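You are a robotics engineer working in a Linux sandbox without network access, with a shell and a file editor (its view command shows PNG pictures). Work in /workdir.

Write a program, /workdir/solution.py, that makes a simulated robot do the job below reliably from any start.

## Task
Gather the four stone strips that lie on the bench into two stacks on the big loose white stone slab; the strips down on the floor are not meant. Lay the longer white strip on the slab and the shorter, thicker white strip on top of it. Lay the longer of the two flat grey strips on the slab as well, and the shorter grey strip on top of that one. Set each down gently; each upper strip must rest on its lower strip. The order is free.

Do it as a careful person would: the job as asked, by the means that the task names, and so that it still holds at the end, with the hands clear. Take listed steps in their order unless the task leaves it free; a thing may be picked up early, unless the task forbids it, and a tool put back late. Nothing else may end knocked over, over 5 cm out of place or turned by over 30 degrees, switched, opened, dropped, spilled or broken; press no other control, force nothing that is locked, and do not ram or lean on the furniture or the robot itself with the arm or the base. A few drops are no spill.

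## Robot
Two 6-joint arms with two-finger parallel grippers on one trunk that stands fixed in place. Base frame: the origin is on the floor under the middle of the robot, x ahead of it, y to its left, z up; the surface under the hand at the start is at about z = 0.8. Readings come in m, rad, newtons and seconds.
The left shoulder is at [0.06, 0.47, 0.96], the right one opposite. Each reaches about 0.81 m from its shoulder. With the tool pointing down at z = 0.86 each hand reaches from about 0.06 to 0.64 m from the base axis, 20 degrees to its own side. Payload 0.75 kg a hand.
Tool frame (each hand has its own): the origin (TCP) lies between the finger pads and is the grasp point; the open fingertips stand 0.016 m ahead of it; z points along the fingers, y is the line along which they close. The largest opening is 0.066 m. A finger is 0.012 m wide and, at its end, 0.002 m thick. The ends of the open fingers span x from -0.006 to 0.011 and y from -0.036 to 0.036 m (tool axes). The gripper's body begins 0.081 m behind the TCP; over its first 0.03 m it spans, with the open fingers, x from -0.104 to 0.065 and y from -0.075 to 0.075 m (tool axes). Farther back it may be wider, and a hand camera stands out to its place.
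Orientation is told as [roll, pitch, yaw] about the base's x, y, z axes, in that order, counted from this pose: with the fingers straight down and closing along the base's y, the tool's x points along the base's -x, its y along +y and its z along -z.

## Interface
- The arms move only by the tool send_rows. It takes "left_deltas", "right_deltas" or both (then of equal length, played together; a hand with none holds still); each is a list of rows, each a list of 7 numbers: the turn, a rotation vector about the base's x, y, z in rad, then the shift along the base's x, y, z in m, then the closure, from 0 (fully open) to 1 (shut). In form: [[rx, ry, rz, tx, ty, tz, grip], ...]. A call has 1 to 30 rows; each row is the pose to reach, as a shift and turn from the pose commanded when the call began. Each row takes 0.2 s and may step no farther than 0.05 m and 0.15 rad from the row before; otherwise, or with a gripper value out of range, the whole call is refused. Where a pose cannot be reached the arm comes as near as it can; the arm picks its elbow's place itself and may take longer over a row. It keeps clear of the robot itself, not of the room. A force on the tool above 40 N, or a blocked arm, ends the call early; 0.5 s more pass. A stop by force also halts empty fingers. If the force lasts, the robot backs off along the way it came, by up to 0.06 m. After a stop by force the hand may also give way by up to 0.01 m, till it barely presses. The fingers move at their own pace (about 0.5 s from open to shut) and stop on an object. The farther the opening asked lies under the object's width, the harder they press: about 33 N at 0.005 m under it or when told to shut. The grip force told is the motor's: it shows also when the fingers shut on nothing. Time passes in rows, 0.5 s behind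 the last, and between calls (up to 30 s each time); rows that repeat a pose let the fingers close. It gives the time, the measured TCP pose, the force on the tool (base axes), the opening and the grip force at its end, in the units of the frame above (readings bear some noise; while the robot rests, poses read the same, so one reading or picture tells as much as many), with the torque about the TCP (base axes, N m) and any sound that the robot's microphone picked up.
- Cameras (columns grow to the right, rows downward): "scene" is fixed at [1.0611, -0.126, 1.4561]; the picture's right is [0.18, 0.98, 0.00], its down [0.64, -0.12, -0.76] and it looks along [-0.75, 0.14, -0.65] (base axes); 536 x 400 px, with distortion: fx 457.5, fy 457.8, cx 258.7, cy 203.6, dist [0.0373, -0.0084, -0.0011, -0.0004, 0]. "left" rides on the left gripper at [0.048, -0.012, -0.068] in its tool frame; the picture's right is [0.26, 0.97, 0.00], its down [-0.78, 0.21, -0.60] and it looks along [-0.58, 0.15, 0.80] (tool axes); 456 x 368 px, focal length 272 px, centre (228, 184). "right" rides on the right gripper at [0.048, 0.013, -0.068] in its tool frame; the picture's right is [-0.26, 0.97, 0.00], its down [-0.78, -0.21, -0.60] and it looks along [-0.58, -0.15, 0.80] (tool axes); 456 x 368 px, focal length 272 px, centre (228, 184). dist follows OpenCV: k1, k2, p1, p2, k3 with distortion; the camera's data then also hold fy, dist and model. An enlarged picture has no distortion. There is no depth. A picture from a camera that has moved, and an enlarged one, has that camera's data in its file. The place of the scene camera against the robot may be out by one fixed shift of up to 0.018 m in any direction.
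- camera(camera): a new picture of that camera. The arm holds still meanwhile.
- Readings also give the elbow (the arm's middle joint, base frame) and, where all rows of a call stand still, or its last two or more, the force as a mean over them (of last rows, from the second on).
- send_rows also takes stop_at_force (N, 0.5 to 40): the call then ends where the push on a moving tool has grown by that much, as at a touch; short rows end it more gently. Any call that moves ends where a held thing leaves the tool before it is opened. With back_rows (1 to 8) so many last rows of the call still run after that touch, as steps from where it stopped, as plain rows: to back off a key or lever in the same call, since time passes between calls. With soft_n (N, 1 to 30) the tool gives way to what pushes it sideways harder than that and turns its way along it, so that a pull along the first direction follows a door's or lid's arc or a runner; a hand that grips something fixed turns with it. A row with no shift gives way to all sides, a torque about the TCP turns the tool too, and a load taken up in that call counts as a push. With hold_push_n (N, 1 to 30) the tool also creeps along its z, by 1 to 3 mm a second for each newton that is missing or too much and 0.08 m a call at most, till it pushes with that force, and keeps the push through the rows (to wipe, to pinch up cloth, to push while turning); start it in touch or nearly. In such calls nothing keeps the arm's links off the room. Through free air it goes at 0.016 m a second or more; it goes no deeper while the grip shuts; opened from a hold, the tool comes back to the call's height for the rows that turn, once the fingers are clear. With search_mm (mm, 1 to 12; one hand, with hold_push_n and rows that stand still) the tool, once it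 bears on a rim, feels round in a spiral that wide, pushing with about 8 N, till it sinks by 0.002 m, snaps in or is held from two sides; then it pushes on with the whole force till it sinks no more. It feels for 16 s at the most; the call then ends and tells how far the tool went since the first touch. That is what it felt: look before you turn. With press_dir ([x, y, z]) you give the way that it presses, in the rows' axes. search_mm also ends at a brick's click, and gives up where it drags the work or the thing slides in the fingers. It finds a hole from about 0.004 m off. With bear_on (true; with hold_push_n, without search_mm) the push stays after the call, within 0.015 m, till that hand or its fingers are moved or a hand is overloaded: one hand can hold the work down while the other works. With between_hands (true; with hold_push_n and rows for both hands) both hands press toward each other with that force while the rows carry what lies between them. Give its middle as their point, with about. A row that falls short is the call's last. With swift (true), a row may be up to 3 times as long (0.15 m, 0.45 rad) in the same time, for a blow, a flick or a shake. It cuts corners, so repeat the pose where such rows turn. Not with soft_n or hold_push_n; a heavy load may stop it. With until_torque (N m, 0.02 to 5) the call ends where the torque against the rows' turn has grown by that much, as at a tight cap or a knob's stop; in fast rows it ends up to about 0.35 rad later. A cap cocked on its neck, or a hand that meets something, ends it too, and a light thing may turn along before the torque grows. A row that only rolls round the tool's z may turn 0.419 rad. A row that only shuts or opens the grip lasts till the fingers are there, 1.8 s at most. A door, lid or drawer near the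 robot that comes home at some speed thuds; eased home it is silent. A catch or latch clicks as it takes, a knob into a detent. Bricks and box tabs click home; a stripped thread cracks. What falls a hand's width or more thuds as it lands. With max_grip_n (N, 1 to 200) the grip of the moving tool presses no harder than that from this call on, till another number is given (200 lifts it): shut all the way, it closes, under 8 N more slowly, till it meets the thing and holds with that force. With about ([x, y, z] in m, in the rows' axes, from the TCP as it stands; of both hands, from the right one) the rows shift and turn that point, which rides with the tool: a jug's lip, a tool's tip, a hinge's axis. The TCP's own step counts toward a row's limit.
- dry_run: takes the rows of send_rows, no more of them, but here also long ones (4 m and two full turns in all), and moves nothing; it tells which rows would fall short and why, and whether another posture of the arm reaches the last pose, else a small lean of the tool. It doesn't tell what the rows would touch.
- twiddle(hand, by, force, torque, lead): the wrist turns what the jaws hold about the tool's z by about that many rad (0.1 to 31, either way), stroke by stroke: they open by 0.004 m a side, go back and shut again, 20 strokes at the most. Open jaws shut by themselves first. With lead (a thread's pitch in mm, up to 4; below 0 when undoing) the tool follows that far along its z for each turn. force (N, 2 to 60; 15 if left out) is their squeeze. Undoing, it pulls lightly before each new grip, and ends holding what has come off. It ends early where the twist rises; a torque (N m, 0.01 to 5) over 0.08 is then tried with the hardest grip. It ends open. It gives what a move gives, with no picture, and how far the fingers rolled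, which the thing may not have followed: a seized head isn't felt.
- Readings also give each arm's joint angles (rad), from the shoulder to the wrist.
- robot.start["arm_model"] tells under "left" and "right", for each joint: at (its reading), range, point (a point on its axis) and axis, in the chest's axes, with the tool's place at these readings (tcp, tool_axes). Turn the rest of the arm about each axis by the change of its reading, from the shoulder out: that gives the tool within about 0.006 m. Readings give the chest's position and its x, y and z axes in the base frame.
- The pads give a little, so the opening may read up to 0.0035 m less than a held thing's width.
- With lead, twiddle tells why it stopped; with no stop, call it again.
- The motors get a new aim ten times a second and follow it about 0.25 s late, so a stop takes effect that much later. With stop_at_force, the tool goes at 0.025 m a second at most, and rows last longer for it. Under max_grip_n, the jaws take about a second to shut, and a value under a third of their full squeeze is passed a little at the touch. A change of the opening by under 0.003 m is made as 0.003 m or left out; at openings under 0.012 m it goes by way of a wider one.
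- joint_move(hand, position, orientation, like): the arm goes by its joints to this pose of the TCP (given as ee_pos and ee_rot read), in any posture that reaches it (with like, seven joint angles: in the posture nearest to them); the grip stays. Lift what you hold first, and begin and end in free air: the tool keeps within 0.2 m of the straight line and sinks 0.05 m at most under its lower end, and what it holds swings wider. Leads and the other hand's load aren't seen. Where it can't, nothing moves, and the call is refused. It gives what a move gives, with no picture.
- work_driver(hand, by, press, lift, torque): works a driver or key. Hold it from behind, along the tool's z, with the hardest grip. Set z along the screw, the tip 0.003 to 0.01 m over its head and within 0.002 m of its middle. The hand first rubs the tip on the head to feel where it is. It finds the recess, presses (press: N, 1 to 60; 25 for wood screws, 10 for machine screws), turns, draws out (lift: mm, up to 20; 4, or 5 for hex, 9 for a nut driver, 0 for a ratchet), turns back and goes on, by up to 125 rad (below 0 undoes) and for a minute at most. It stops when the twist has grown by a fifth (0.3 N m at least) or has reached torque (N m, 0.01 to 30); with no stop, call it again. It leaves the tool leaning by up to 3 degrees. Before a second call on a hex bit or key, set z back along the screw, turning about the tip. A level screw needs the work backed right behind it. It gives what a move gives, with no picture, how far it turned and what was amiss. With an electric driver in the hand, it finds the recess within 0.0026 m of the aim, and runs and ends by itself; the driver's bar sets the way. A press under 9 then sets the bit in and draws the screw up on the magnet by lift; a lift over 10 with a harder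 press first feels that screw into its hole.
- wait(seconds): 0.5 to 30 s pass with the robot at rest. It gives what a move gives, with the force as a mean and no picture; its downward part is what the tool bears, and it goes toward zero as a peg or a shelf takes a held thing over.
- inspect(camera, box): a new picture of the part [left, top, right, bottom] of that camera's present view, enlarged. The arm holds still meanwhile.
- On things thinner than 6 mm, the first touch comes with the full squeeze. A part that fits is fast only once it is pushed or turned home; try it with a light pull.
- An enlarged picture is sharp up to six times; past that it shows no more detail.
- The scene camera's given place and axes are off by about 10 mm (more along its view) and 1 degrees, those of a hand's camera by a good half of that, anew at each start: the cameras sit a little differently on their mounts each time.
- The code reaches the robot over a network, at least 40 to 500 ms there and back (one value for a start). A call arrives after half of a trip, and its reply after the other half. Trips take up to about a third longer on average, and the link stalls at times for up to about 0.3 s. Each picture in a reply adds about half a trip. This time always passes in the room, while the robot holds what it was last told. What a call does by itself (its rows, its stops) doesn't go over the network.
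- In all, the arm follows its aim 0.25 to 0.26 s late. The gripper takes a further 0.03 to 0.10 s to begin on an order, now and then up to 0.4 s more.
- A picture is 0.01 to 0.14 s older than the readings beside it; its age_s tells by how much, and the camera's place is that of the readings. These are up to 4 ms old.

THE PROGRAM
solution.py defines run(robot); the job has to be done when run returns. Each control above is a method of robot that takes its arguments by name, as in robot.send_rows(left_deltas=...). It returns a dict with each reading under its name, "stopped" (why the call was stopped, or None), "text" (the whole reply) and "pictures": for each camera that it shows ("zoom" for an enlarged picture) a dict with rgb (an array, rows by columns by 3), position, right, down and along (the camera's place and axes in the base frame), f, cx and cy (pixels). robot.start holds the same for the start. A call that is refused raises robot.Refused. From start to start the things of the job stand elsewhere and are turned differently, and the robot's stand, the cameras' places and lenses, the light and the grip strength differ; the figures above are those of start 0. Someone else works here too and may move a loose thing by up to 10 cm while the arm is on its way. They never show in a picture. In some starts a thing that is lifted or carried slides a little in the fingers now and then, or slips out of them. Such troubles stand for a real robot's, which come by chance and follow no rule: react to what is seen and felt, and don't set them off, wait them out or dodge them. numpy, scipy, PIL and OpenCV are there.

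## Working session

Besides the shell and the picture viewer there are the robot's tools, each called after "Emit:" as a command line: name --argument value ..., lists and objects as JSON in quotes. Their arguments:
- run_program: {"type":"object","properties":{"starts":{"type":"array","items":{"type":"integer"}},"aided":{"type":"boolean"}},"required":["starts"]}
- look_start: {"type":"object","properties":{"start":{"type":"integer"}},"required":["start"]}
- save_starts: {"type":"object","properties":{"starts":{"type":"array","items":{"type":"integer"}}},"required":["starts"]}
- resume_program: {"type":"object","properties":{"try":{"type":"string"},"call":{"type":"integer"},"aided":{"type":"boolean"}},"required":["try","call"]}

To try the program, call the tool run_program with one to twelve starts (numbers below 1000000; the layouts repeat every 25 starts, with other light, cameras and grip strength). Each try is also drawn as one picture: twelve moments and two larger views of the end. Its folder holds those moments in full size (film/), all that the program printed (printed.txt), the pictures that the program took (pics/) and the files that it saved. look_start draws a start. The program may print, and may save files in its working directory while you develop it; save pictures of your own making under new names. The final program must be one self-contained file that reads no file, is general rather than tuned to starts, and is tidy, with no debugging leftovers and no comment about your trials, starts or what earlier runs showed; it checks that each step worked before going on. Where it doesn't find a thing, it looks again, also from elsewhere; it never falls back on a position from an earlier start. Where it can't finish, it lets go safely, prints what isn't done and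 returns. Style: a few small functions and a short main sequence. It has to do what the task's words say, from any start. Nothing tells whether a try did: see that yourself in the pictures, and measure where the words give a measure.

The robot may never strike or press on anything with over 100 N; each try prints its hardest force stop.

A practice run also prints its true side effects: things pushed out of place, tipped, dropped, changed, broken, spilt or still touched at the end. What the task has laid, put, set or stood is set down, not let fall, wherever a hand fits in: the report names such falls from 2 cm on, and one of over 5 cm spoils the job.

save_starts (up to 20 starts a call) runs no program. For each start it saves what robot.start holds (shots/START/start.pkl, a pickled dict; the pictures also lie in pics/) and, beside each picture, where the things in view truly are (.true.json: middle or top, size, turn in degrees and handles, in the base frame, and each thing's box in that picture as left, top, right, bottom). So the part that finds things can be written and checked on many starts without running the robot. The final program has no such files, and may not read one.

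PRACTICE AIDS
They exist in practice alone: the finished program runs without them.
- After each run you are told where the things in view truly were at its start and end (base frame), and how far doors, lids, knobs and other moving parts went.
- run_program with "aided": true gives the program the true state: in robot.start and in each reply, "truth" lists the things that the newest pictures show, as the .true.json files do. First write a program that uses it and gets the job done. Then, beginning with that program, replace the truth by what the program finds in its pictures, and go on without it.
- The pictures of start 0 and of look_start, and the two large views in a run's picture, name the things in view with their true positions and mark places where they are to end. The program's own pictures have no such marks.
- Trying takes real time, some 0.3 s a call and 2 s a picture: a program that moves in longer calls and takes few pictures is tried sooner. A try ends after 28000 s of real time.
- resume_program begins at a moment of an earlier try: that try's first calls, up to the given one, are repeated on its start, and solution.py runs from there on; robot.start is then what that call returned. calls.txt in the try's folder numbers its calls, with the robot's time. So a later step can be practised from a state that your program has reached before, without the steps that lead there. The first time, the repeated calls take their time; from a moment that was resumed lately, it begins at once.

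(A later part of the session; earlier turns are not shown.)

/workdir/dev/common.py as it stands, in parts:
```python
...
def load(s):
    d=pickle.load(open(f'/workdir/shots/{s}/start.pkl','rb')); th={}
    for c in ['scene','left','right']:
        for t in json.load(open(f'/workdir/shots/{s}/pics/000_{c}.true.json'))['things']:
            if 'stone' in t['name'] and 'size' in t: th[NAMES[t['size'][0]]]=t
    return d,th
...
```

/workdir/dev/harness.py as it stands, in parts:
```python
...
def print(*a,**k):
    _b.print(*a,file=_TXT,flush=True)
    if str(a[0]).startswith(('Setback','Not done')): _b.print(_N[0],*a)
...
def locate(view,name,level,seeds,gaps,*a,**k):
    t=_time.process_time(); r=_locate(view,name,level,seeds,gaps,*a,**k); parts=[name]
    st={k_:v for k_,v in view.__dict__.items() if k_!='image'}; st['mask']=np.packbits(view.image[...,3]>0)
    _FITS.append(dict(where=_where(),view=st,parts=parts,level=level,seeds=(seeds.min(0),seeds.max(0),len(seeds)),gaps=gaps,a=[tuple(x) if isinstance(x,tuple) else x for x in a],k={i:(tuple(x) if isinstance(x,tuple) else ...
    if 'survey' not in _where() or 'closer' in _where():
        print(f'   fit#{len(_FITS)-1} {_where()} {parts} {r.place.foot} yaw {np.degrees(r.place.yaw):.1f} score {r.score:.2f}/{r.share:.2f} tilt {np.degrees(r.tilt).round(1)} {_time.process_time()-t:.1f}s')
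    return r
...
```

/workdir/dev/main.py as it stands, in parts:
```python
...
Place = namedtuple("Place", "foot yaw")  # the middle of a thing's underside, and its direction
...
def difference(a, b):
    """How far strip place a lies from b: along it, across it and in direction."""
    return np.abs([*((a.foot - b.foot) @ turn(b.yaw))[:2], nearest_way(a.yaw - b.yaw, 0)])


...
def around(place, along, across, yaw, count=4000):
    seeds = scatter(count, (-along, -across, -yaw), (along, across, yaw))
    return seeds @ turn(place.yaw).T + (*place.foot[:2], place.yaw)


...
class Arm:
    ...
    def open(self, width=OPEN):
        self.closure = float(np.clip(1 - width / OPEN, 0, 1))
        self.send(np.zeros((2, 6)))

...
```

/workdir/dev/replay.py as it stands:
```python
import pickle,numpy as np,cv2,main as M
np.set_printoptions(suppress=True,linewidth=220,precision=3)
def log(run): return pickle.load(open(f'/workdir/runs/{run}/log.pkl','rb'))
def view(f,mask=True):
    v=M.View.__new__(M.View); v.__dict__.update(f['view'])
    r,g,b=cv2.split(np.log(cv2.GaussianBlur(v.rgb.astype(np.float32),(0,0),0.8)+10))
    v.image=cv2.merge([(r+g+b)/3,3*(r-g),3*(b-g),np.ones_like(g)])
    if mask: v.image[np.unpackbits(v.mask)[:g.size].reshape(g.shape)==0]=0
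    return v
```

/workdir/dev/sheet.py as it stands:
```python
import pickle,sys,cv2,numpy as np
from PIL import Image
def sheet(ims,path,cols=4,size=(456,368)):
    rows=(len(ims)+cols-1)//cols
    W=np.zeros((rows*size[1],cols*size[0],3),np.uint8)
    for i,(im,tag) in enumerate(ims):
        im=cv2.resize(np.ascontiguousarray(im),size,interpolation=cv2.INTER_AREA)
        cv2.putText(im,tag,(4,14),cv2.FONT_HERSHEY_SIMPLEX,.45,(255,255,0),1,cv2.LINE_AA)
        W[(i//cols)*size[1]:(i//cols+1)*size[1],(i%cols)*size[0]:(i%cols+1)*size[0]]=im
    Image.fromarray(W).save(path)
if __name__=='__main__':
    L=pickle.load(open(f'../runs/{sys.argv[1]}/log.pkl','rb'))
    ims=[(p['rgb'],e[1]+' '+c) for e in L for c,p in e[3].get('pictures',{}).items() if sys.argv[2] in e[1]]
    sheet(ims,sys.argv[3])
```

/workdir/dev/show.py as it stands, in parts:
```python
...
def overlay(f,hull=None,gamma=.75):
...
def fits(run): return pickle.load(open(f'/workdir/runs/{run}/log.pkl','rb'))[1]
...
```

```bash
cd /workdir/dev; python show.py 009_start8 29 30 44 45; grep -n "fit#\|PICK\|Setback\|TRUTH" ../runs/009_start8/log.txt | head -80
```

```text
4
9:=== PICK long grey
11:   fit#13 pick.overview.locate ['long grey'] [ 0.4829 -0.181   0.8   ] yaw 11.7 score 0.40/1.00 tilt [-0.9  0.2] 0.2s
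14:   fit#14 pick.hover.locate ['long grey'] [ 0.488  -0.1933  0.8   ] yaw 11.6 score 0.26/0.63 tilt [-0.8  0.1] 0.2s
17:   fit#15 pick.hover.locate ['long grey'] [ 0.4907 -0.1929  0.8   ] yaw 11.6 score 0.25/0.63 tilt [-0.9  0.6] 0.2s
26:      TRUTH long grey [0.491, -0.194, 0.841] 9.0 tilt 1 [0.833, 0.849]
28:      TRUTH long grey [0.474, -0.156, 0.852] 9.0 tilt 1 [0.845, 0.86]
30:      TRUTH long grey [0.454, -0.117, 0.856] 10.0 tilt 1 [0.847, 0.864]
32:      TRUTH long grey [0.434, -0.08, 0.852] 16.0 tilt 1 [0.845, 0.859]
34:      TRUTH long grey [0.417, -0.044, 0.851] 21.0 tilt 1 [0.844, 0.857]
36:      TRUTH long grey [0.399, -0.007, 0.85] 27.0 tilt 0 [0.843, 0.856]
40:      TRUTH long grey [0.396, -0.01, 0.838] 27.0 tilt 1 [0.831, 0.844]
42:      TRUTH long grey [0.398, -0.009, 0.828] 27.0 tilt 0 [0.822, 0.835]
44:      TRUTH long grey [0.397, -0.01, 0.821] 27.0 tilt 0 [0.815, 0.828]
56:=== PICK short grey
58:   fit#29 pick.overview.locate ['short grey'] [ 0.354  -0.3451  0.8   ] yaw -38.5 score 0.20/1.00 tilt [-4.9 -4.3] 0.2s
60:   fit#30 pick.hover.locate ['short grey'] [ 0.3576 -0.3447  0.8   ] yaw -38.3 score 0.10/0.68 tilt [-5.3 -6. ] 0.1s
64:      TRUTH short grey [0.394, -0.341, 0.806] -42.0 tilt 0 [0.8, 0.812]
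66:      TRUTH short grey [0.386, -0.351, 0.806] -42.0 tilt 0 [0.8, 0.812]
67:Setback: the fingers didn't shut on the short grey strip.
76:=== PICK short grey
78:   fit#44 pick.overview.locate ['short grey'] [ 0.3908 -0.3409  0.8   ] yaw -37.3 score 0.27/1.00 tilt [-2.6  0.2] 0.1s
80:   fit#45 pick.hover.locate ['short grey'] [ 0.3828 -0.3486  0.8   ] yaw -40.0 score 0.20/0.67 tilt [-2.2  0.2] 0.1s
83:   fit#46 pick.hover.locate ['short grey'] [ 0.3854 -0.3503  0.8   ] yaw -38.5 score 0.17/0.67 tilt [-2.7 -1.5] 0.1s
90:      TRUTH short grey [0.384, -0.354, 0.806] -41.0 tilt 0 [0.8, 0.812]
92:      TRUTH short grey [0.392, -0.346, 0.85] -41.0 tilt 2 [0.843, 0.857]
94:      TRUTH short grey [0.393, -0.3, 0.849] -41.0 tilt 2 [0.842, 0.856]
96:      TRUTH short grey [0.394, -0.251, 0.848] -42.0 tilt 1 [0.841, 0.854]
98:      TRUTH short grey [0.395, -0.202, 0.861] -32.0 tilt 1 [0.855, 0.868]
100:      TRUTH short grey [0.397, -0.154, 0.861] -17.0 tilt 1 [0.855, 0.867]
102:      TRUTH short grey [0.398, -0.105, 0.859] -2.0 tilt 0 [0.853, 0.865]
104:      TRUTH short grey [0.4, -0.054, 0.858] 12.0 tilt 1 [0.851, 0.865]
106:      TRUTH short grey [0.402, -0.003, 0.855] 27.0 tilt 0 [0.849, 0.862]
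109:      TRUTH short grey [0.4, -0.005, 0.852] 27.0 tilt 1 [0.845, 0.859]
111:      TRUTH short grey [0.4, -0.005, 0.859] 27.0 tilt 0 [0.853, 0.865]
113:      TRUTH short grey [0.401, -0.007, 0.85] 26.0 tilt 0 [0.843, 0.857]
115:      TRUTH short grey [0.402, -0.006, 0.845] 26.0 tilt 1 [0.838, 0.852]
117:      TRUTH short grey [0.4, -0.008, 0.837] 27.0 tilt 0 [0.831, 0.844]
119:      TRUTH short grey [0.4, -0.008, 0.833] 27.0 tilt 0 [0.827, 0.839]
121:      TRUTH short grey [0.403, -0.005, 0.833] 26.0 tilt 0 [0.827, 0.839]
142:      TRUTH short grey [0.402, -0.003, 0.833] 27.0 tilt 0 [0.827, 0.839]
151:=== PICK long white
153:   fit#61 pick.overview.locate ['long white'] [0.4958 0.2567 0.8   ] yaw -3.8 score 0.52/1.00 tilt [-0.  -1.3] 0.2s
156:   fit#62 pick.hover.locate ['long white'] [0.4949 0.2488 0.8   ] yaw -3.8 score 0.32/0.62 tilt [-0.2 -1.2] 0.2s
160:   fit#63 pick.hover.locate ['long white'] [0.498  0.2485 0.8   ] yaw -3.6 score 0.33/0.63 tilt [-0.1 -0.6] 0.1s
168:      TRUTH long white [0.492, 0.254, 0.81] 174.0 tilt 0 [0.8, 0.82]
170:      TRUTH long white [0.49, 0.249, 0.842] 173.0 tilt 2 [0.827, 0.856]
172:      TRUTH long white [0.494, 0.247, 0.857] 173.0 tilt 1 [0.845, 0.869]
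174:      TRUTH long white [0.473, 0.216, 0.855] 173.0 tilt 0 [0.845, 0.866]
176:      TRUTH long white [0.456, 0.179, 0.863] -178.0 tilt 1 [0.851, 0.875]
178:      TRUTH long white [0.457, 0.178, 0.857] -178.0 tilt 1 [0.845, 0.869]
180:      TRUTH long white [0.434, 0.14, 0.853] -165.0 tilt 1 [0.843, 0.864]
182:      TRUTH long white [0.415, 0.102, 0.853] -153.0 tilt 2 [0.842, 0.864]
186:      TRUTH long white [0.419, 0.104, 0.842] -153.0 tilt 1 [0.831, 0.852]
188:      TRUTH long white [0.42, 0.104, 0.835] -153.0 tilt 1 [0.824, 0.845]
190:      TRUTH long white [0.421, 0.101, 0.833] -153.0 tilt 0 [0.822, 0.844]
192:      TRUTH long white [0.421, 0.102, 0.827] -152.0 tilt 1 [0.816, 0.838]
194:      TRUTH long white [0.418, 0.104, 0.825] -152.0 tilt 1 [0.815, 0.836]
206:=== PICK short white
208:   fit#71 pick.overview.locate ['short white'] [0.5355 0.3526 0.8   ] yaw -12.2 score 0.52/1.00 tilt [-0.1 -1. ] 0.2s
211:   fit#72 pick.hover.locate ['short white'] [0.5371 0.3437 0.8   ] yaw -12.1 score 0.34/0.66 tilt [ 0.1 -0.9] 0.2s
214:   fit#73 pick.hover.locate ['short white'] [0.5334 0.3443 0.8   ] yaw -12.0 score 0.33/0.64 tilt [-0.2 -1.2] 0.1s
225:      TRUTH short white [0.527, 0.347, 0.846] -15.0 tilt 2 [0.828, 0.864]
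227:      TRUTH short white [0.529, 0.346, 0.857] -14.0 tilt 1 [0.841, 0.874]
229:      TRUTH short white [0.513, 0.306, 0.861] -14.0 tilt 0 [0.846, 0.876]
231:      TRUTH short white [0.493, 0.266, 0.88] -14.0 tilt 0 [0.865, 0.895]
233:      TRUTH short white [0.473, 0.225, 0.883] -4.0 tilt 1 [0.868, 0.899]
235:      TRUTH short white [0.455, 0.182, 0.883] 7.0 tilt 2 [0.868, 0.899]
237:      TRUTH short white [0.438, 0.141, 0.882] 17.0 tilt 1 [0.866, 0.897]
239:      TRUTH short white [0.419, 0.099, 0.882] 28.0 tilt 2 [0.866, 0.897]
243:      TRUTH short white [0.42, 0.103, 0.871] 27.0 tilt 1 [0.855, 0.888]
245:      TRUTH short white [0.421, 0.103, 0.863] 28.0 tilt 1 [0.846, 0.879]
247:      TRUTH short white [0.421, 0.102, 0.856] 28.0 tilt 1 [0.841, 0.872]
250:      TRUTH short white [0.419, 0.102, 0.851] 28.0 tilt 1 [0.835, 0.867]
```

View /tmp/a.png

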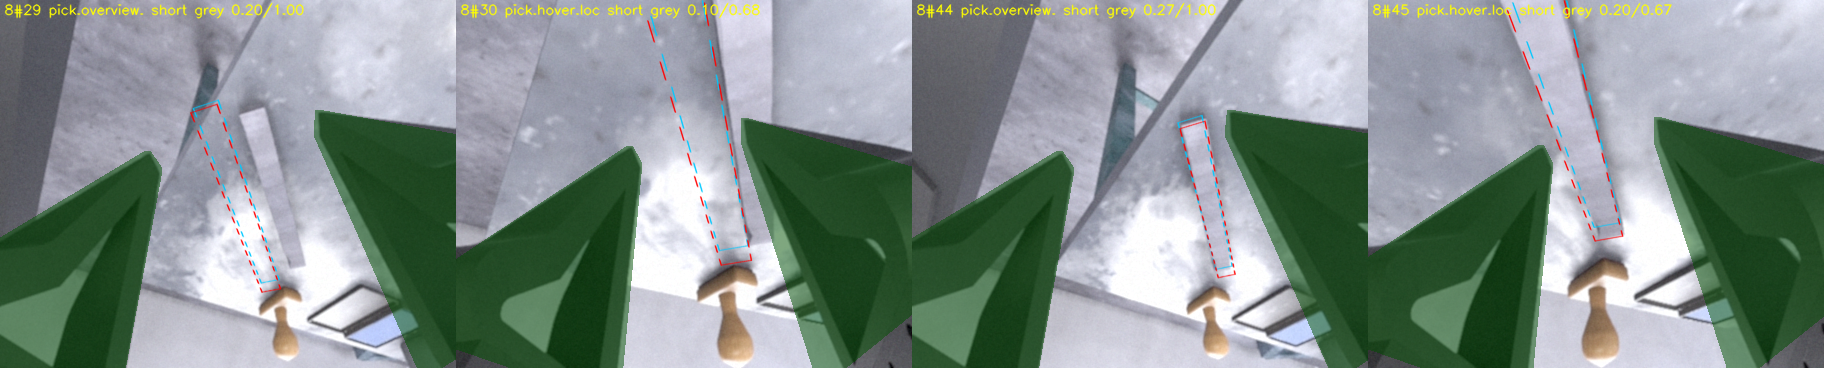

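```bash
cd /workdir/dev; cat > t4.py <<'E'
from replay import *
import show
L,F=log('009_start8')
for i in (29,44):
    f=F[i]; v=view(f); name=f['parts'][0]
    print(i,f['seeds'],f['a'],f['k'],f['truth'][name]['centre'],f['truth'][name]['yaw'])
    lo,hi,n=f['seeds']; c=(lo+hi)/2
    P=M.Place(np.append(c[:2],.8),c[2])
    T=M.Place(np.append(f['truth'][name]['centre'][:2],.8),np.radians(f['truth'][name]['yaw']))
    for li in (True,False):
        for nm,s in (('seed',M.around(P,.05,.045,.15,16000)),('true',M.around(T,.015,.012,.1,4000))):
            r=M.locate(v,name,.8,s,(.007,.003),li); print(li,nm,r.place.foot,np.degrees(r.place.yaw).round(1),round(r.score,3),np.degrees(r.tilt))
E
python t4.py; ls ../runs/*/log.pkl | xargs ls -la
```

```text
29 (array([ 0.315, -0.403, -0.873]), array([ 0.448, -0.27 , -0.573]), 16000) [np.True_] {} [0.391, -0.343, 0.806] -41.0
True seed [ 0.355 -0.344  0.8  ] -38.6 0.204 [-5.722 -3.853]
True true [ 0.39  -0.335  0.8  ] -40.2 0.215 [-2.262 -1.574]
False seed [ 0.392 -0.337  0.8  ] -38.6 0.4 [0.426 0.666]
False true [ 0.391 -0.338  0.8  ] -38.5 0.4 [0.925 0.293]
44 (array([ 0.283, -0.419, -0.863]), array([ 0.415, -0.287, -0.563]), 16000) [np.True_] {} [0.386, -0.351, 0.806] -42.0
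True seed [ 0.382 -0.341  0.8  ] -37.6 0.274 [-0.    -1.602]
True true [ 0.38 -0.34  0.8 ] -39.6 0.262 [-1.335 -2.292]
False seed [ 0.379 -0.339  0.8  ] -39.5 0.377 [-3.426 -3.882]
False true [ 0.38  -0.339  0.8  ] -39.4 0.377 [-3.431 -3.15 ]
-rw-r--r-- 1 agent agent  12523676 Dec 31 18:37 ../runs/002_start0/log.pkl
-rw-r--r-- 1 agent agent    262853 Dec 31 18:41 ../runs/003_start0/log.pkl
-rw-r--r-- 1 agent agent    263619 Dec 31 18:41 ../runs/003_start1/log.pkl
-rw-r--r-- 1 agent agent    262337 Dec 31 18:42 ../runs/003_start3/log.pkl
-rw-r--r-- 1 agent agent  36244726 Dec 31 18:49 ../runs/004_start0/log.pkl
-rw-r--r-- 1 agent agent  36237232 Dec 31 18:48 ../runs/004_start16/log.pkl
-rw-r--r-- 1 agent agent  40515194 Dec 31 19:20 ../runs/005_start0/log.pkl
-rw-r--r-- 1 agent agent  32829452 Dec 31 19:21 ../runs/005_start16/log.pkl
-rw-r--r-- 1 agent agent  37735360 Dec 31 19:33 ../runs/006_start0/log.pkl
-rw-r--r-- 1 agent agent  45819561 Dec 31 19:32 ../runs/006_start16/log.pkl
-rw-r--r-- 1 agent agent  23834416 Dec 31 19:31 ../runs/006_start2/log.pkl
-rw-r--r-- 1 agent agent 114094245 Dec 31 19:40 ../runs/006_start7/log.pkl
-rw-r--r-- 1 agent agent  40291765 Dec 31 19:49 ../runs/007_start0/log.pkl
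-rw-r--r-- 1 agent agent  40311865 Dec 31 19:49 ../runs/007_start16/log.pkl
-rw-r--r-- 1 agent agent  39153973 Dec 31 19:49 ../runs/007_start2/log.pkl
-rw-r--r-- 1 agent agent  68193606 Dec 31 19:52 ../runs/007_start7/log.pkl
-rw-r--r-- 1 agent agent  35440105 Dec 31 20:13 ../runs/008_start1/log.pkl
-rw-r--r-- 1 agent agent  40210589 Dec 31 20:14 ../runs/008_start10/log.pkl
-rw-r--r-- 1 agent agent  41912922 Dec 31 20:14 ../runs/008_start13/log.pkl
-rw-r--r-- 1 agent agent  41462599 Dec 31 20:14 ../runs/008_start19/log.pkl
-rw-r--r-- 1 agent agent  93500863 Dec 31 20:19 ../runs/008_start5/log.pkl
-rw-r--r-- 1 agent agent  41439183 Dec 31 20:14 ../runs/008_start7/log.pkl
-rw-r--r-- 1 agent agent  42985739 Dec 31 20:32 ../runs/009_start3/log.pkl
-rw-r--r-- 1 agent agent  43417439 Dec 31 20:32 ../runs/009_start4/log.pkl
-rw-r--r-- 1 agent agent  37685272 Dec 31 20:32 ../runs/009_start5/log.pkl
-rw-r--r-- 1 agent agent  36514178 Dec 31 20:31 ../runs/009_start6/log.pkl
-rw-r--r-- 1 agent agent  37643185 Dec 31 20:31 ../runs/009_start7/log.pkl
-rw-r--r-- 1 agent agent  45934150 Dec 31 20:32 ../runs/009_start8/log.pkl
```

```bash
cd /workdir/dev; cat > mkbench.py <<'E'
# collects the hand-camera fits of the logged runs, with a reference fit made from the truth
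from replay import *
import sys,glob,os
B=pickle.load(open('bench.pkl','rb')) if os.path.exists('bench.pkl') else []
have={b['run'] for b in B}
for pre in sys.argv[1:]:
  for d in sorted(glob.glob(f'../runs/{pre}*')):
    run=d[8:]
    if run in have: continue
    L,F=log(run)
    for i,f in enumerate(F):
        if not('overview' in f['where'] or 'hover' in f['where']): continue
        name=f['parts'][0]; t=f['truth'].get(name)
        if not t: continue
        f=dict(f); f['run']=run; f['i']=i; B.append(f)
    print(run,len(B))
pickle.dump(B,open('bench.pkl','wb'))
E
python mkbench.py 008 009; ls -la bench.pkl
cat > t5.py <<'E'
from replay import *
B=pickle.load(open('bench.pkl','rb'))
for f in B:
    name=f['parts'][0]; t=f['truth'][name]
    T=M.Place(np.append(t['centre'][:2],f['level']),np.radians(t['yaw']))
    d=M.difference(M.Place(*f['place']),T)
    print(f['run'],f['i'],f['where'][:13],name,round(f['score'],2),round(f['share'],2),(d*(1e3,1e3,57.3)).round(0),np.degrees(f['tilt']).round(1),f['level'])
E
python t5.py
```

```text
008_start1 11
008_start10 23
008_start13 37
008_start19 50
008_start5 83
008_start7 96
009_start3 108
009_start4 120
009_start5 130
009_start6 139
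009_start7 149
009_start8 163
-rw-r--r-- 1 agent agent 85775206 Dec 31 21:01 bench.pkl
008_start1 13 pick.overview long grey 0.5 1.0 [2. 5. 0.] [0.8 1.1] 0.8
008_start1 14 pick.hover.lo long grey 0.29 0.6 [1. 2. 0.] [1.  0.5] 0.8
008_start1 28 pick.overview short grey 0.47 1.0 [ 2. 10.  0.] [ 0.2 -0.5] 0.8
008_start1 29 pick.hover.lo short grey 0.3 0.64 [3. 3. 1.] [ 0.2 -0.2] 0.8
008_start1 30 pick.hover.lo short grey 0.3 0.64 [7. 3. 1.] [-0.2  0.6] 0.8
008_start1 45 pick.overview long white 0.5 1.0 [2. 7. 1.] [-0.2  1.8] 0.8
008_start1 46 pick.hover.lo long white 0.31 0.6 [3. 2. 1.] [-0.1  1.9] 0.8
008_start1 47 pick.hover.lo long white 0.31 0.6 [2. 2. 1.] [-0.1  1.6] 0.8
008_start1 62 pick.overview short white 0.37 1.0 [10.  5.  2.] [1.6 1.5] 0.8
008_start1 63 pick.hover.lo short white 0.21 0.61 [9. 0. 2.] [1.9 1.7] 0.8
008_start1 64 pick.hover.lo short white 0.22 0.63 [12.  0.  2.] [2.7 1.7] 0.8
008_start10 13 pick.overview long grey 0.42 1.0 [ 1. 10.  0.] [ 0.6 -0.2] 0.8
008_start10 14 pick.hover.lo long grey 0.26 0.62 [1. 3. 0.] [ 1.4 -0.8] 0.8
008_start10 15 pick.hover.lo long grey 0.25 0.62 [1. 3. 0.] [ 1.3 -1. ] 0.8
008_start10 29 pick.overview short grey 0.47 1.0 [3. 8. 0.] [0.8 0.8] 0.8
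008_start10 30 pick.hover.lo short grey 0.29 0.67 [2. 3. 0.] [0.7 0.3] 0.8
008_start10 31 pick.hover.lo short grey 0.29 0.67 [4. 2. 0.] [0.2 0.7] 0.8
008_start10 46 pick.overview long white 0.52 1.0 [2. 4. 0.] [0. 0.] 0.8
008_start10 47 pick.hover.lo long white 0.31 0.6 [3. 2. 0.] [ 0.4 -0. ] 0.8
008_start10 62 pick.overview long white 0.51 1.0 [1. 3. 0.] [ 0.7 -0.1] 0.8
008_start10 63 pick.hover.lo long white 0.31 0.6 [3. 2. 0.] [0.3 0. ] 0.8
008_start10 78 pick.overview short white 0.53 1.0 [0. 2. 0.] [-0.   0.1] 0.8
008_start10 79 pick.hover.lo short white 0.32 0.61 [4. 1. 0.] [0.2 0.2] 0.8
008_start13 13 pick.overview long grey 0.41 1.0 [3. 8. 2.] [-0.2 -1.1] 0.8
008_start13 14 pick.hover.lo long grey 0.23 0.6 [4. 4. 2.] [-0.3 -0.2] 0.8
008_start13 15 pick.hover.lo long grey 0.24 0.59 [4. 4. 2.] [-0.8 -0.6] 0.8
008_start13 29 pick.overview short grey 0.43 1.0 [ 4. 12.  1.] [-0.4  0.4] 0.8
008_start13 30 pick.hover.lo short grey 0.01 0.18 [ 12. 105.   1.] [-0.2  0.6] 0.8
008_start13 44 pick.overview short grey 0.42 1.0 [1. 7. 1.] [-1.4  1.7] 0.8
008_start13 45 pick.hover.lo short grey 0.23 0.61 [1. 2. 4.] [-1.9  2.3] 0.8
008_start13 46 pick.hover.lo short grey 0.24 0.64 [3. 2. 3.] [-2.6  2.6] 0.8
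008_start13 61 pick.overview long white 0.53 1.0 [4. 4. 1.] [ 0.4 -0.8] 0.8
008_start13 62 pick.hover.lo long white 0.31 0.62 [10.  1.  1.] [ 1.  -0.1] 0.8
008_start13 63 pick.hover.lo long white 0.31 0.6 [8. 1. 1.] [ 0.6 -0.2] 0.8
008_start13 78 pick.overview short white 0.5 1.0 [4. 4. 2.] [ 1.1 -0.6] 0.8
008_start13 79 pick.hover.lo short white 0.32 0.64 [9. 0. 2.] [0.9 0.2] 0.8
008_start13 80 pick.hover.lo short white 0.31 0.61 [3. 1. 2.] [ 1.2 -0.2] 0.8
008_start19 13 pick.overview long grey 0.45 1.0 [1. 2. 2.] [ 1.3 -1.8] 0.8
008_start19 14 pick.hover.lo long grey 0.26 0.62 [5. 1. 2.] [ 1.5 -1.4] 0.8
008_start19 28 pick.overview short grey 0.23 1.0 [1. 0. 5.] [-3.7  0.9] 0.8
008_start19 29 pick.hover.lo short grey 0.11 0.63 [1. 1. 7.] [-3.2  0.6] 0.8
008_start19 44 pick.overview long white 0.51 1.0 [3. 7. 4.] [ 0.4 -0.4] 0.8
008_start19 45 pick.hover.lo long white 0.31 0.59 [6. 4. 4.] [ 0.5 -0.3] 0.8
008_start19 46 pick.hover.lo long white 0.31 0.58 [3. 4. 4.] [ 0.5 -0.3] 0.8
008_start19 61 pick.overview short white 0.53 1.0 [ 0. 12.  4.] [0.1 0.4] 0.8
008_start19 62 pick.hover.lo short white 0.3 0.61 [2. 1. 5.] [0.1 0.1] 0.8
008_start19 63 pick.hover.lo short white 0.31 0.59 [2. 1. 4.] [0.3 0.4] 0.8
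008_start19 79 pick.overview short white 0.53 1.0 [ 1. 13.  5.] [0.1 0.1] 0.8
008_start19 80 pick.hover.lo short white 0.31 0.61 [4. 0. 5.] [0.4 0. ] 0.8
008_start19 81 pick.hover.lo short white 0.31 0.59 [5. 1. 5.] [1.1 0.2] 0.8
008_start5 13 pick.overview long grey 0.46 1.0 [2. 6. 3.] [ 0.4 -0.6] 0.8
008_start5 14 pick.hover.lo long grey 0.28 0.63 [3. 1. 2.] [-0.  -0.9] 0.8
008_start5 15 pick.hover.lo long grey 0.28 0.63 [2. 1. 2.] [-0. -1.] 0.8
008_start5 29 pick.overview short grey 0.5 1.0 [3. 4. 2.] [-0.1 -0.3] 0.8
008_start5 30 pick.hover.lo short grey 0.34 0.69 [5. 1. 3.] [-0.4  0.2] 0.8
008_start5 31 pick.hover.lo short grey 0.34 0.69 [4. 1. 3.] [-0.  -0.2] 0.8
008_start5 46 pick.overview long white 0.5 1.0 [1. 2. 1.] [0.2 1.6] 0.8
008_start5 47 pick.hover.lo long white 0.33 0.63 [4. 3. 0.] [0.3 2.2] 0.8
008_start5 62 pick.overview short white 0.46 1.0 [3. 0. 1.] [0. 1.] 0.8
008_start5 63 pick.hover.lo short white 0.3 0.68 [1. 0. 1.] [-0.3  1.6] 0.8
008_start5 79 pick.overview short white 0.43 1.0 [7. 3. 2.] [ 3.4 -1.2] 0.8150000000000001
008_start5 80 pick.hover.lo short white 0.18 0.65 [3. 5. 1.] [ 5.  -2.7] 0.8150000000000001
008_start5 96 pick.overview short white 0.44 1.0 [8. 5. 2.] [ 1.4 -2.5] 0.8150000000000001
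008_start5 97 pick.hover.lo short white 0.2 0.65 [6. 5. 2.] [ 2.9 -3.5] 0.8150000000000001
008_start5 113 pick.overview short white 0.43 1.0 [8. 5. 2.] [ 2.3 -2. ] 0.8150000000000001
008_start5 114 pick.hover.lo short white 0.17 0.67 [10.  3.  0.] [ 4.2 -2.8] 0.8150000000000001
008_start5 130 pick.overview short white 0.33 1.0 [17.  4.  2.] [ 3.9 -3.6] 0.8
008_start5 131 pick.hover.lo short white 0.08 0.66 [17.  3.  4.] [ 4.5 -3.5] 0.8
008_start5 147 pick.overview short white 0.36 1.0 [10.  9.  2.] [-0.9 -3.8] 0.8150000000000001
008_start5 148 pick.hover.lo short white 0.21 0.65 [11.  5.  0.] [ 0.4 -4.1] 0.8150000000000001
008_start5 149 pick.hover.lo short white 0.17 0.65 [9. 3. 1.] [ 1.7 -4.5] 0.8150000000000001
008_start5 165 pick.overview short white 0.35 1.0 [15.  4.  1.] [ 4.2 -3.4] 0.8
008_start5 166 pick.hover.lo short white 0.11 0.7 [23.  3.  2.] [ 6.5 -4.5] 0.8
008_start5 182 pick.overview short white 0.34 1.0 [ 6. 11.  3.] [-1.6 -4.3] 0.8150000000000001
008_start5 183 pick.hover.lo short white 0.21 0.65 [5. 6. 1.] [ 0.9 -5.7] 0.8150000000000001
008_start5 184 pick.hover.lo short white 0.17 0.65 [4. 5. 1.] [ 1.5 -4.9] 0.8150000000000001
008_start5 200 pick.overview short white 0.34 1.0 [ 6. 14.  3.] [-3.5 -6. ] 0.8150000000000001
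008_start5 201 pick.hover.lo short white 0.2 0.65 [8. 6. 1.] [-2.2 -6.3] 0.8150000000000001
008_start5 202 pick.hover.lo short white 0.17 0.65 [ 5. 11.  3.] [-4.1 -7.4] 0.8150000000000001
008_start5 203 pick.hover.lo short white 0.2 0.66 [6. 7. 1.] [-0.9 -6.4] 0.8150000000000001
008_start5 204 pick.hover.lo short white 0.18 0.66 [ 4. 12.  3.] [-2.8 -7.3] 0.8150000000000001
008_start5 220 pick.overview short white 0.3 1.0 [1. 4. 2.] [ 3.  -4.6] 0.8
008_start5 221 pick.hover.lo short white 0.04 0.65 [ 3. 14.  9.] [ 4.1 -5.2] 0.8
008_start7 13 pick.overview long grey 0.47 1.0 [4. 1. 3.] [-0.3 -2. ] 0.8
008_start7 14 pick.hover.lo long grey 0.28 0.63 [4. 3. 3.] [-0.8 -1.5] 0.8
008_start7 15 pick.hover.lo long grey 0.28 0.63 [7. 3. 3.] [-0.7 -1.1] 0.8
008_start7 29 pick.overview short grey 0.35 1.0 [14.  3.  3.] [ 0.4 -0.7] 0.8
008_start7 30 pick.hover.lo short grey 0.2 0.67 [13.  1.  8.] [-2.5 -2.3] 0.8
008_start7 31 pick.hover.lo short grey 0.22 0.67 [12.  1.  8.] [-2.8 -1.4] 0.8
008_start7 46 pick.overview long white 0.51 1.0 [0. 5. 2.] [0.4 1.5] 0.8
008_start7 47 pick.hover.lo long white 0.32 0.62 [1. 1. 2.] [0.3 1.3] 0.8
008_start7 62 pick.overview short white 0.52 1.0 [1. 3. 2.] [-1.   1.2] 0.8
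008_start7 63 pick.hover.lo short white 0.34 0.66 [3. 1. 2.] [0.  1.6] 0.8
008_start7 79 pick.overview short white 0.48 1.0 [25. 38.  2.] [-1.4  0.1] 0.8350000000000001
008_start7 80 pick.hover.lo short white 0.21 0.6 [26.  5.  1.] [-0.3 -0.4] 0.8350000000000001
008_start7 81 pick.hover.lo short white 0.27 0.66 [24.  2.  2.] [ 0.  -0.6] 0.8350000000000001
009_start3 13 pick.overview long grey 0.42 1.0 [4. 5. 0.] [0.5 1. ] 0.8
009_start3 14 pick.hover.lo long grey 0.05 0.63 [61. 35.  1.] [0.7 2.4] 0.8
009_start3 28 pick.overview long grey 0.44 1.0 [2. 3. 1.] [1.5 1.3] 0.8
009_start3 29 pick.hover.lo long grey 0.27 0.65 [4. 0. 0.] [1.6 1.5] 0.8
009_start3 43 pick.overview short grey 0.47 1.0 [2. 7. 1.] [-0.1  1. ] 0.8
009_start3 44 pick.hover.lo short grey 0.31 0.69 [3. 2. 1.] [-0.1  1.2] 0.8
009_start3 45 pick.hover.lo short grey 0.32 0.69 [5. 2. 1.] [0.5 1.3] 0.8
009_start3 60 pick.overview long white 0.53 1.0 [ 0. 11.  1.] [-0.3 -0.1] 0.8
009_start3 61 pick.hover.lo long white 0.33 0.63 [1. 4. 1.] [-0.1 -0.2] 0.8
009_start3 62 pick.hover.lo long white 0.33 0.63 [3. 3. 1.] [-0.5 -0.2] 0.8
009_start3 70 pick.overview short white 0.52 1.0 [1. 0. 1.] [-1.2 -0.3] 0.8
009_start3 71 pick.hover.lo short white 0.34 0.68 [7. 2. 1.] [-1.4 -0.4] 0.8
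009_start4 13 pick.overview long grey 0.44 1.0 [0. 3. 3.] [ 0.2 -0.4] 0.8
009_start4 14 pick.hover.lo long grey 0.27 0.6 [2. 4. 4.] [ 0.6 -0.9] 0.8
009_start4 15 pick.hover.lo long grey 0.27 0.6 [1. 4. 4.] [ 0.5 -1. ] 0.8
009_start4 29 pick.overview short grey 0.43 1.0 [0. 8. 3.] [ 1.1 -1.1] 0.8
009_start4 30 pick.hover.lo short grey 0.28 0.65 [5. 1. 3.] [ 0.2 -0.9] 0.8
009_start4 31 pick.hover.lo short grey 0.27 0.64 [5. 1. 3.] [ 1.2 -1. ] 0.8
009_start4 46 pick.overview long white 0.5 1.0 [3. 3. 1.] [ 0.2 -1.6] 0.8
009_start4 47 pick.hover.lo long white 0.3 0.6 [2. 3. 1.] [ 0.4 -1.5] 0.8
009_start4 55 pick.overview long white 0.49 1.0 [4. 4. 1.] [ 1.1 -1.7] 0.8
009_start4 56 pick.hover.lo long white 0.3 0.6 [3. 2. 1.] [ 0.7 -1.4] 0.8
009_start4 64 pick.overview short white 0.47 1.0 [3. 1. 0.] [ 1.3 -1.4] 0.8
009_start4 65 pick.hover.lo short white 0.32 0.61 [2. 1. 0.] [ 1.6 -0.8] 0.8
009_start5 13 pick.overview long grey 0.45 1.0 [1. 5. 2.] [-0.  -0.6] 0.8
009_start5 14 pick.hover.lo long grey 0.28 0.63 [2. 1. 2.] [ 0.2 -1. ] 0.8
009_start5 15 pick.hover.lo long grey 0.28 0.63 [2. 1. 2.] [-0.1 -1. ] 0.8
009_start5 29 pick.overview short grey 0.5 1.0 [3. 3. 2.] [-0.5 -0.3] 0.8
009_start5 30 pick.hover.lo short grey 0.34 0.69 [4. 1. 3.] [ 0.3 -0.1] 0.8
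009_start5 31 pick.hover.lo short grey 0.34 0.69 [6. 1. 3.] [-0.4  0.1] 0.8
009_start5 46 pick.overview long white 0.5 1.0 [2. 1. 1.] [1.1 1.5] 0.8
009_start5 47 pick.hover.lo long white 0.32 0.63 [3. 3. 1.] [1.9 2. ] 0.8
009_start5 55 pick.overview short white 0.46 1.0 [3. 0. 1.] [-0.5  1. ] 0.8
009_start5 56 pick.hover.lo short white 0.3 0.66 [2. 1. 1.] [-0.3  0.9] 0.8
009_start6 13 pick.overview long grey 0.5 1.0 [2. 9. 2.] [-0.1  0.9] 0.8
009_start6 14 pick.hover.lo long grey 0.29 0.62 [5. 2. 2.] [-0.2  1.3] 0.8
009_start6 15 pick.hover.lo long grey 0.29 0.62 [5. 3. 2.] [0.  1.1] 0.8
009_start6 29 pick.overview short grey 0.49 1.0 [3. 6. 2.] [-0.2  1. ] 0.8
009_start6 30 pick.hover.lo short grey 0.31 0.64 [3. 2. 2.] [-0.4  1.2] 0.8
009_start6 45 pick.overview long white 0.51 1.0 [0. 2. 2.] [0.4 1. ] 0.8
009_start6 46 pick.hover.lo long white 0.32 0.63 [4. 0. 2.] [0.6 0.9] 0.8
009_start6 54 pick.overview short white 0.52 1.0 [2. 1. 1.] [-0.8  0.3] 0.8
009_start6 55 pick.hover.lo short white 0.34 0.66 [3. 1. 2.] [-0.5  0.4] 0.8
009_start7 13 pick.overview long grey 0.47 1.0 [4. 1. 3.] [ 0.1 -1.9] 0.8
009_start7 14 pick.hover.lo long grey 0.28 0.63 [4. 3. 3.] [-0.4 -1.6] 0.8
009_start7 15 pick.hover.lo long grey 0.28 0.63 [4. 3. 3.] [-0.8 -1.6] 0.8
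009_start7 29 pick.overview short grey 0.33 1.0 [13.  6.  2.] [0.1 0.8] 0.8
009_start7 30 pick.hover.lo short grey 0.25 0.69 [17.  3.  4.] [0.2 1.4] 0.8
009_start7 31 pick.hover.lo short grey 0.19 0.67 [17.  1.  5.] [-1.8  0.7] 0.8
009_start7 46 pick.overview long white 0.51 1.0 [1. 4. 2.] [0.5 1.7] 0.8
009_start7 47 pick.hover.lo long white 0.32 0.62 [1. 1. 2.] [0.5 1.4] 0.8
009_start7 55 pick.overview short white 0.52 1.0 [1. 2. 2.] [-0.9  1.2] 0.8
009_start7 56 pick.hover.lo short white 0.33 0.64 [1. 1. 2.] [-0.9  1.2] 0.8
009_start8 13 pick.overview long grey 0.4 1.0 [ 4. 12.  3.] [-0.9  0.2] 0.8
009_start8 14 pick.hover.lo long grey 0.26 0.63 [1. 1. 3.] [-0.8  0.1] 0.8
009_start8 15 pick.hover.lo long grey 0.25 0.63 [2. 1. 3.] [-0.9  0.6] 0.8
009_start8 29 pick.overview short grey 0.2 1.0 [27. 26.  2.] [-4.9 -4.3] 0.8
009_start8 30 pick.hover.lo short grey 0.1 0.68 [24. 23.  3.] [-5.3 -6. ] 0.8
009_start8 44 pick.overview short grey 0.27 1.0 [ 3. 11.  5.] [-2.6  0.2] 0.8
009_start8 45 pick.hover.lo short grey 0.2 0.67 [4. 0. 2.] [-2.2  0.2] 0.8
009_start8 46 pick.hover.lo short grey 0.17 0.67 [1. 0. 4.] [-2.7 -1.5] 0.8
009_start8 61 pick.overview long white 0.52 1.0 [3. 7. 2.] [-0.  -1.3] 0.8
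009_start8 62 pick.hover.lo long white 0.32 0.62 [3. 1. 2.] [-0.2 -1.2] 0.8
009_start8 63 pick.hover.lo long white 0.33 0.63 [6. 1. 2.] [-0.1 -0.6] 0.8
009_start8 71 pick.overview short white 0.52 1.0 [2. 8. 3.] [-0.1 -1. ] 0.8
009_start8 72 pick.hover.lo short white 0.34 0.66 [6. 0. 3.] [ 0.1 -0.9] 0.8
009_start8 73 pick.hover.lo short white 0.33 0.64 [3. 0. 3.] [-0.2 -1.2] 0.8
```

```bash
cd /workdir/dev; python - <<'E'
from show import *
ims=[]
for run,ids in (('008_start19',(28,29)),('009_start7',(29,30,31)),('008_start1',(62,63)),('008_start13',(45,))):
    F=fits(run)
    for i in ids:
        f=F[i]; ims.append((overlay(f),f"{run[9:]}#{i} {f['parts'][-1]} {f['score']:.2f}"))
sheet(ims,'/tmp/a.png',4)
E
```

```text
(no output)
```

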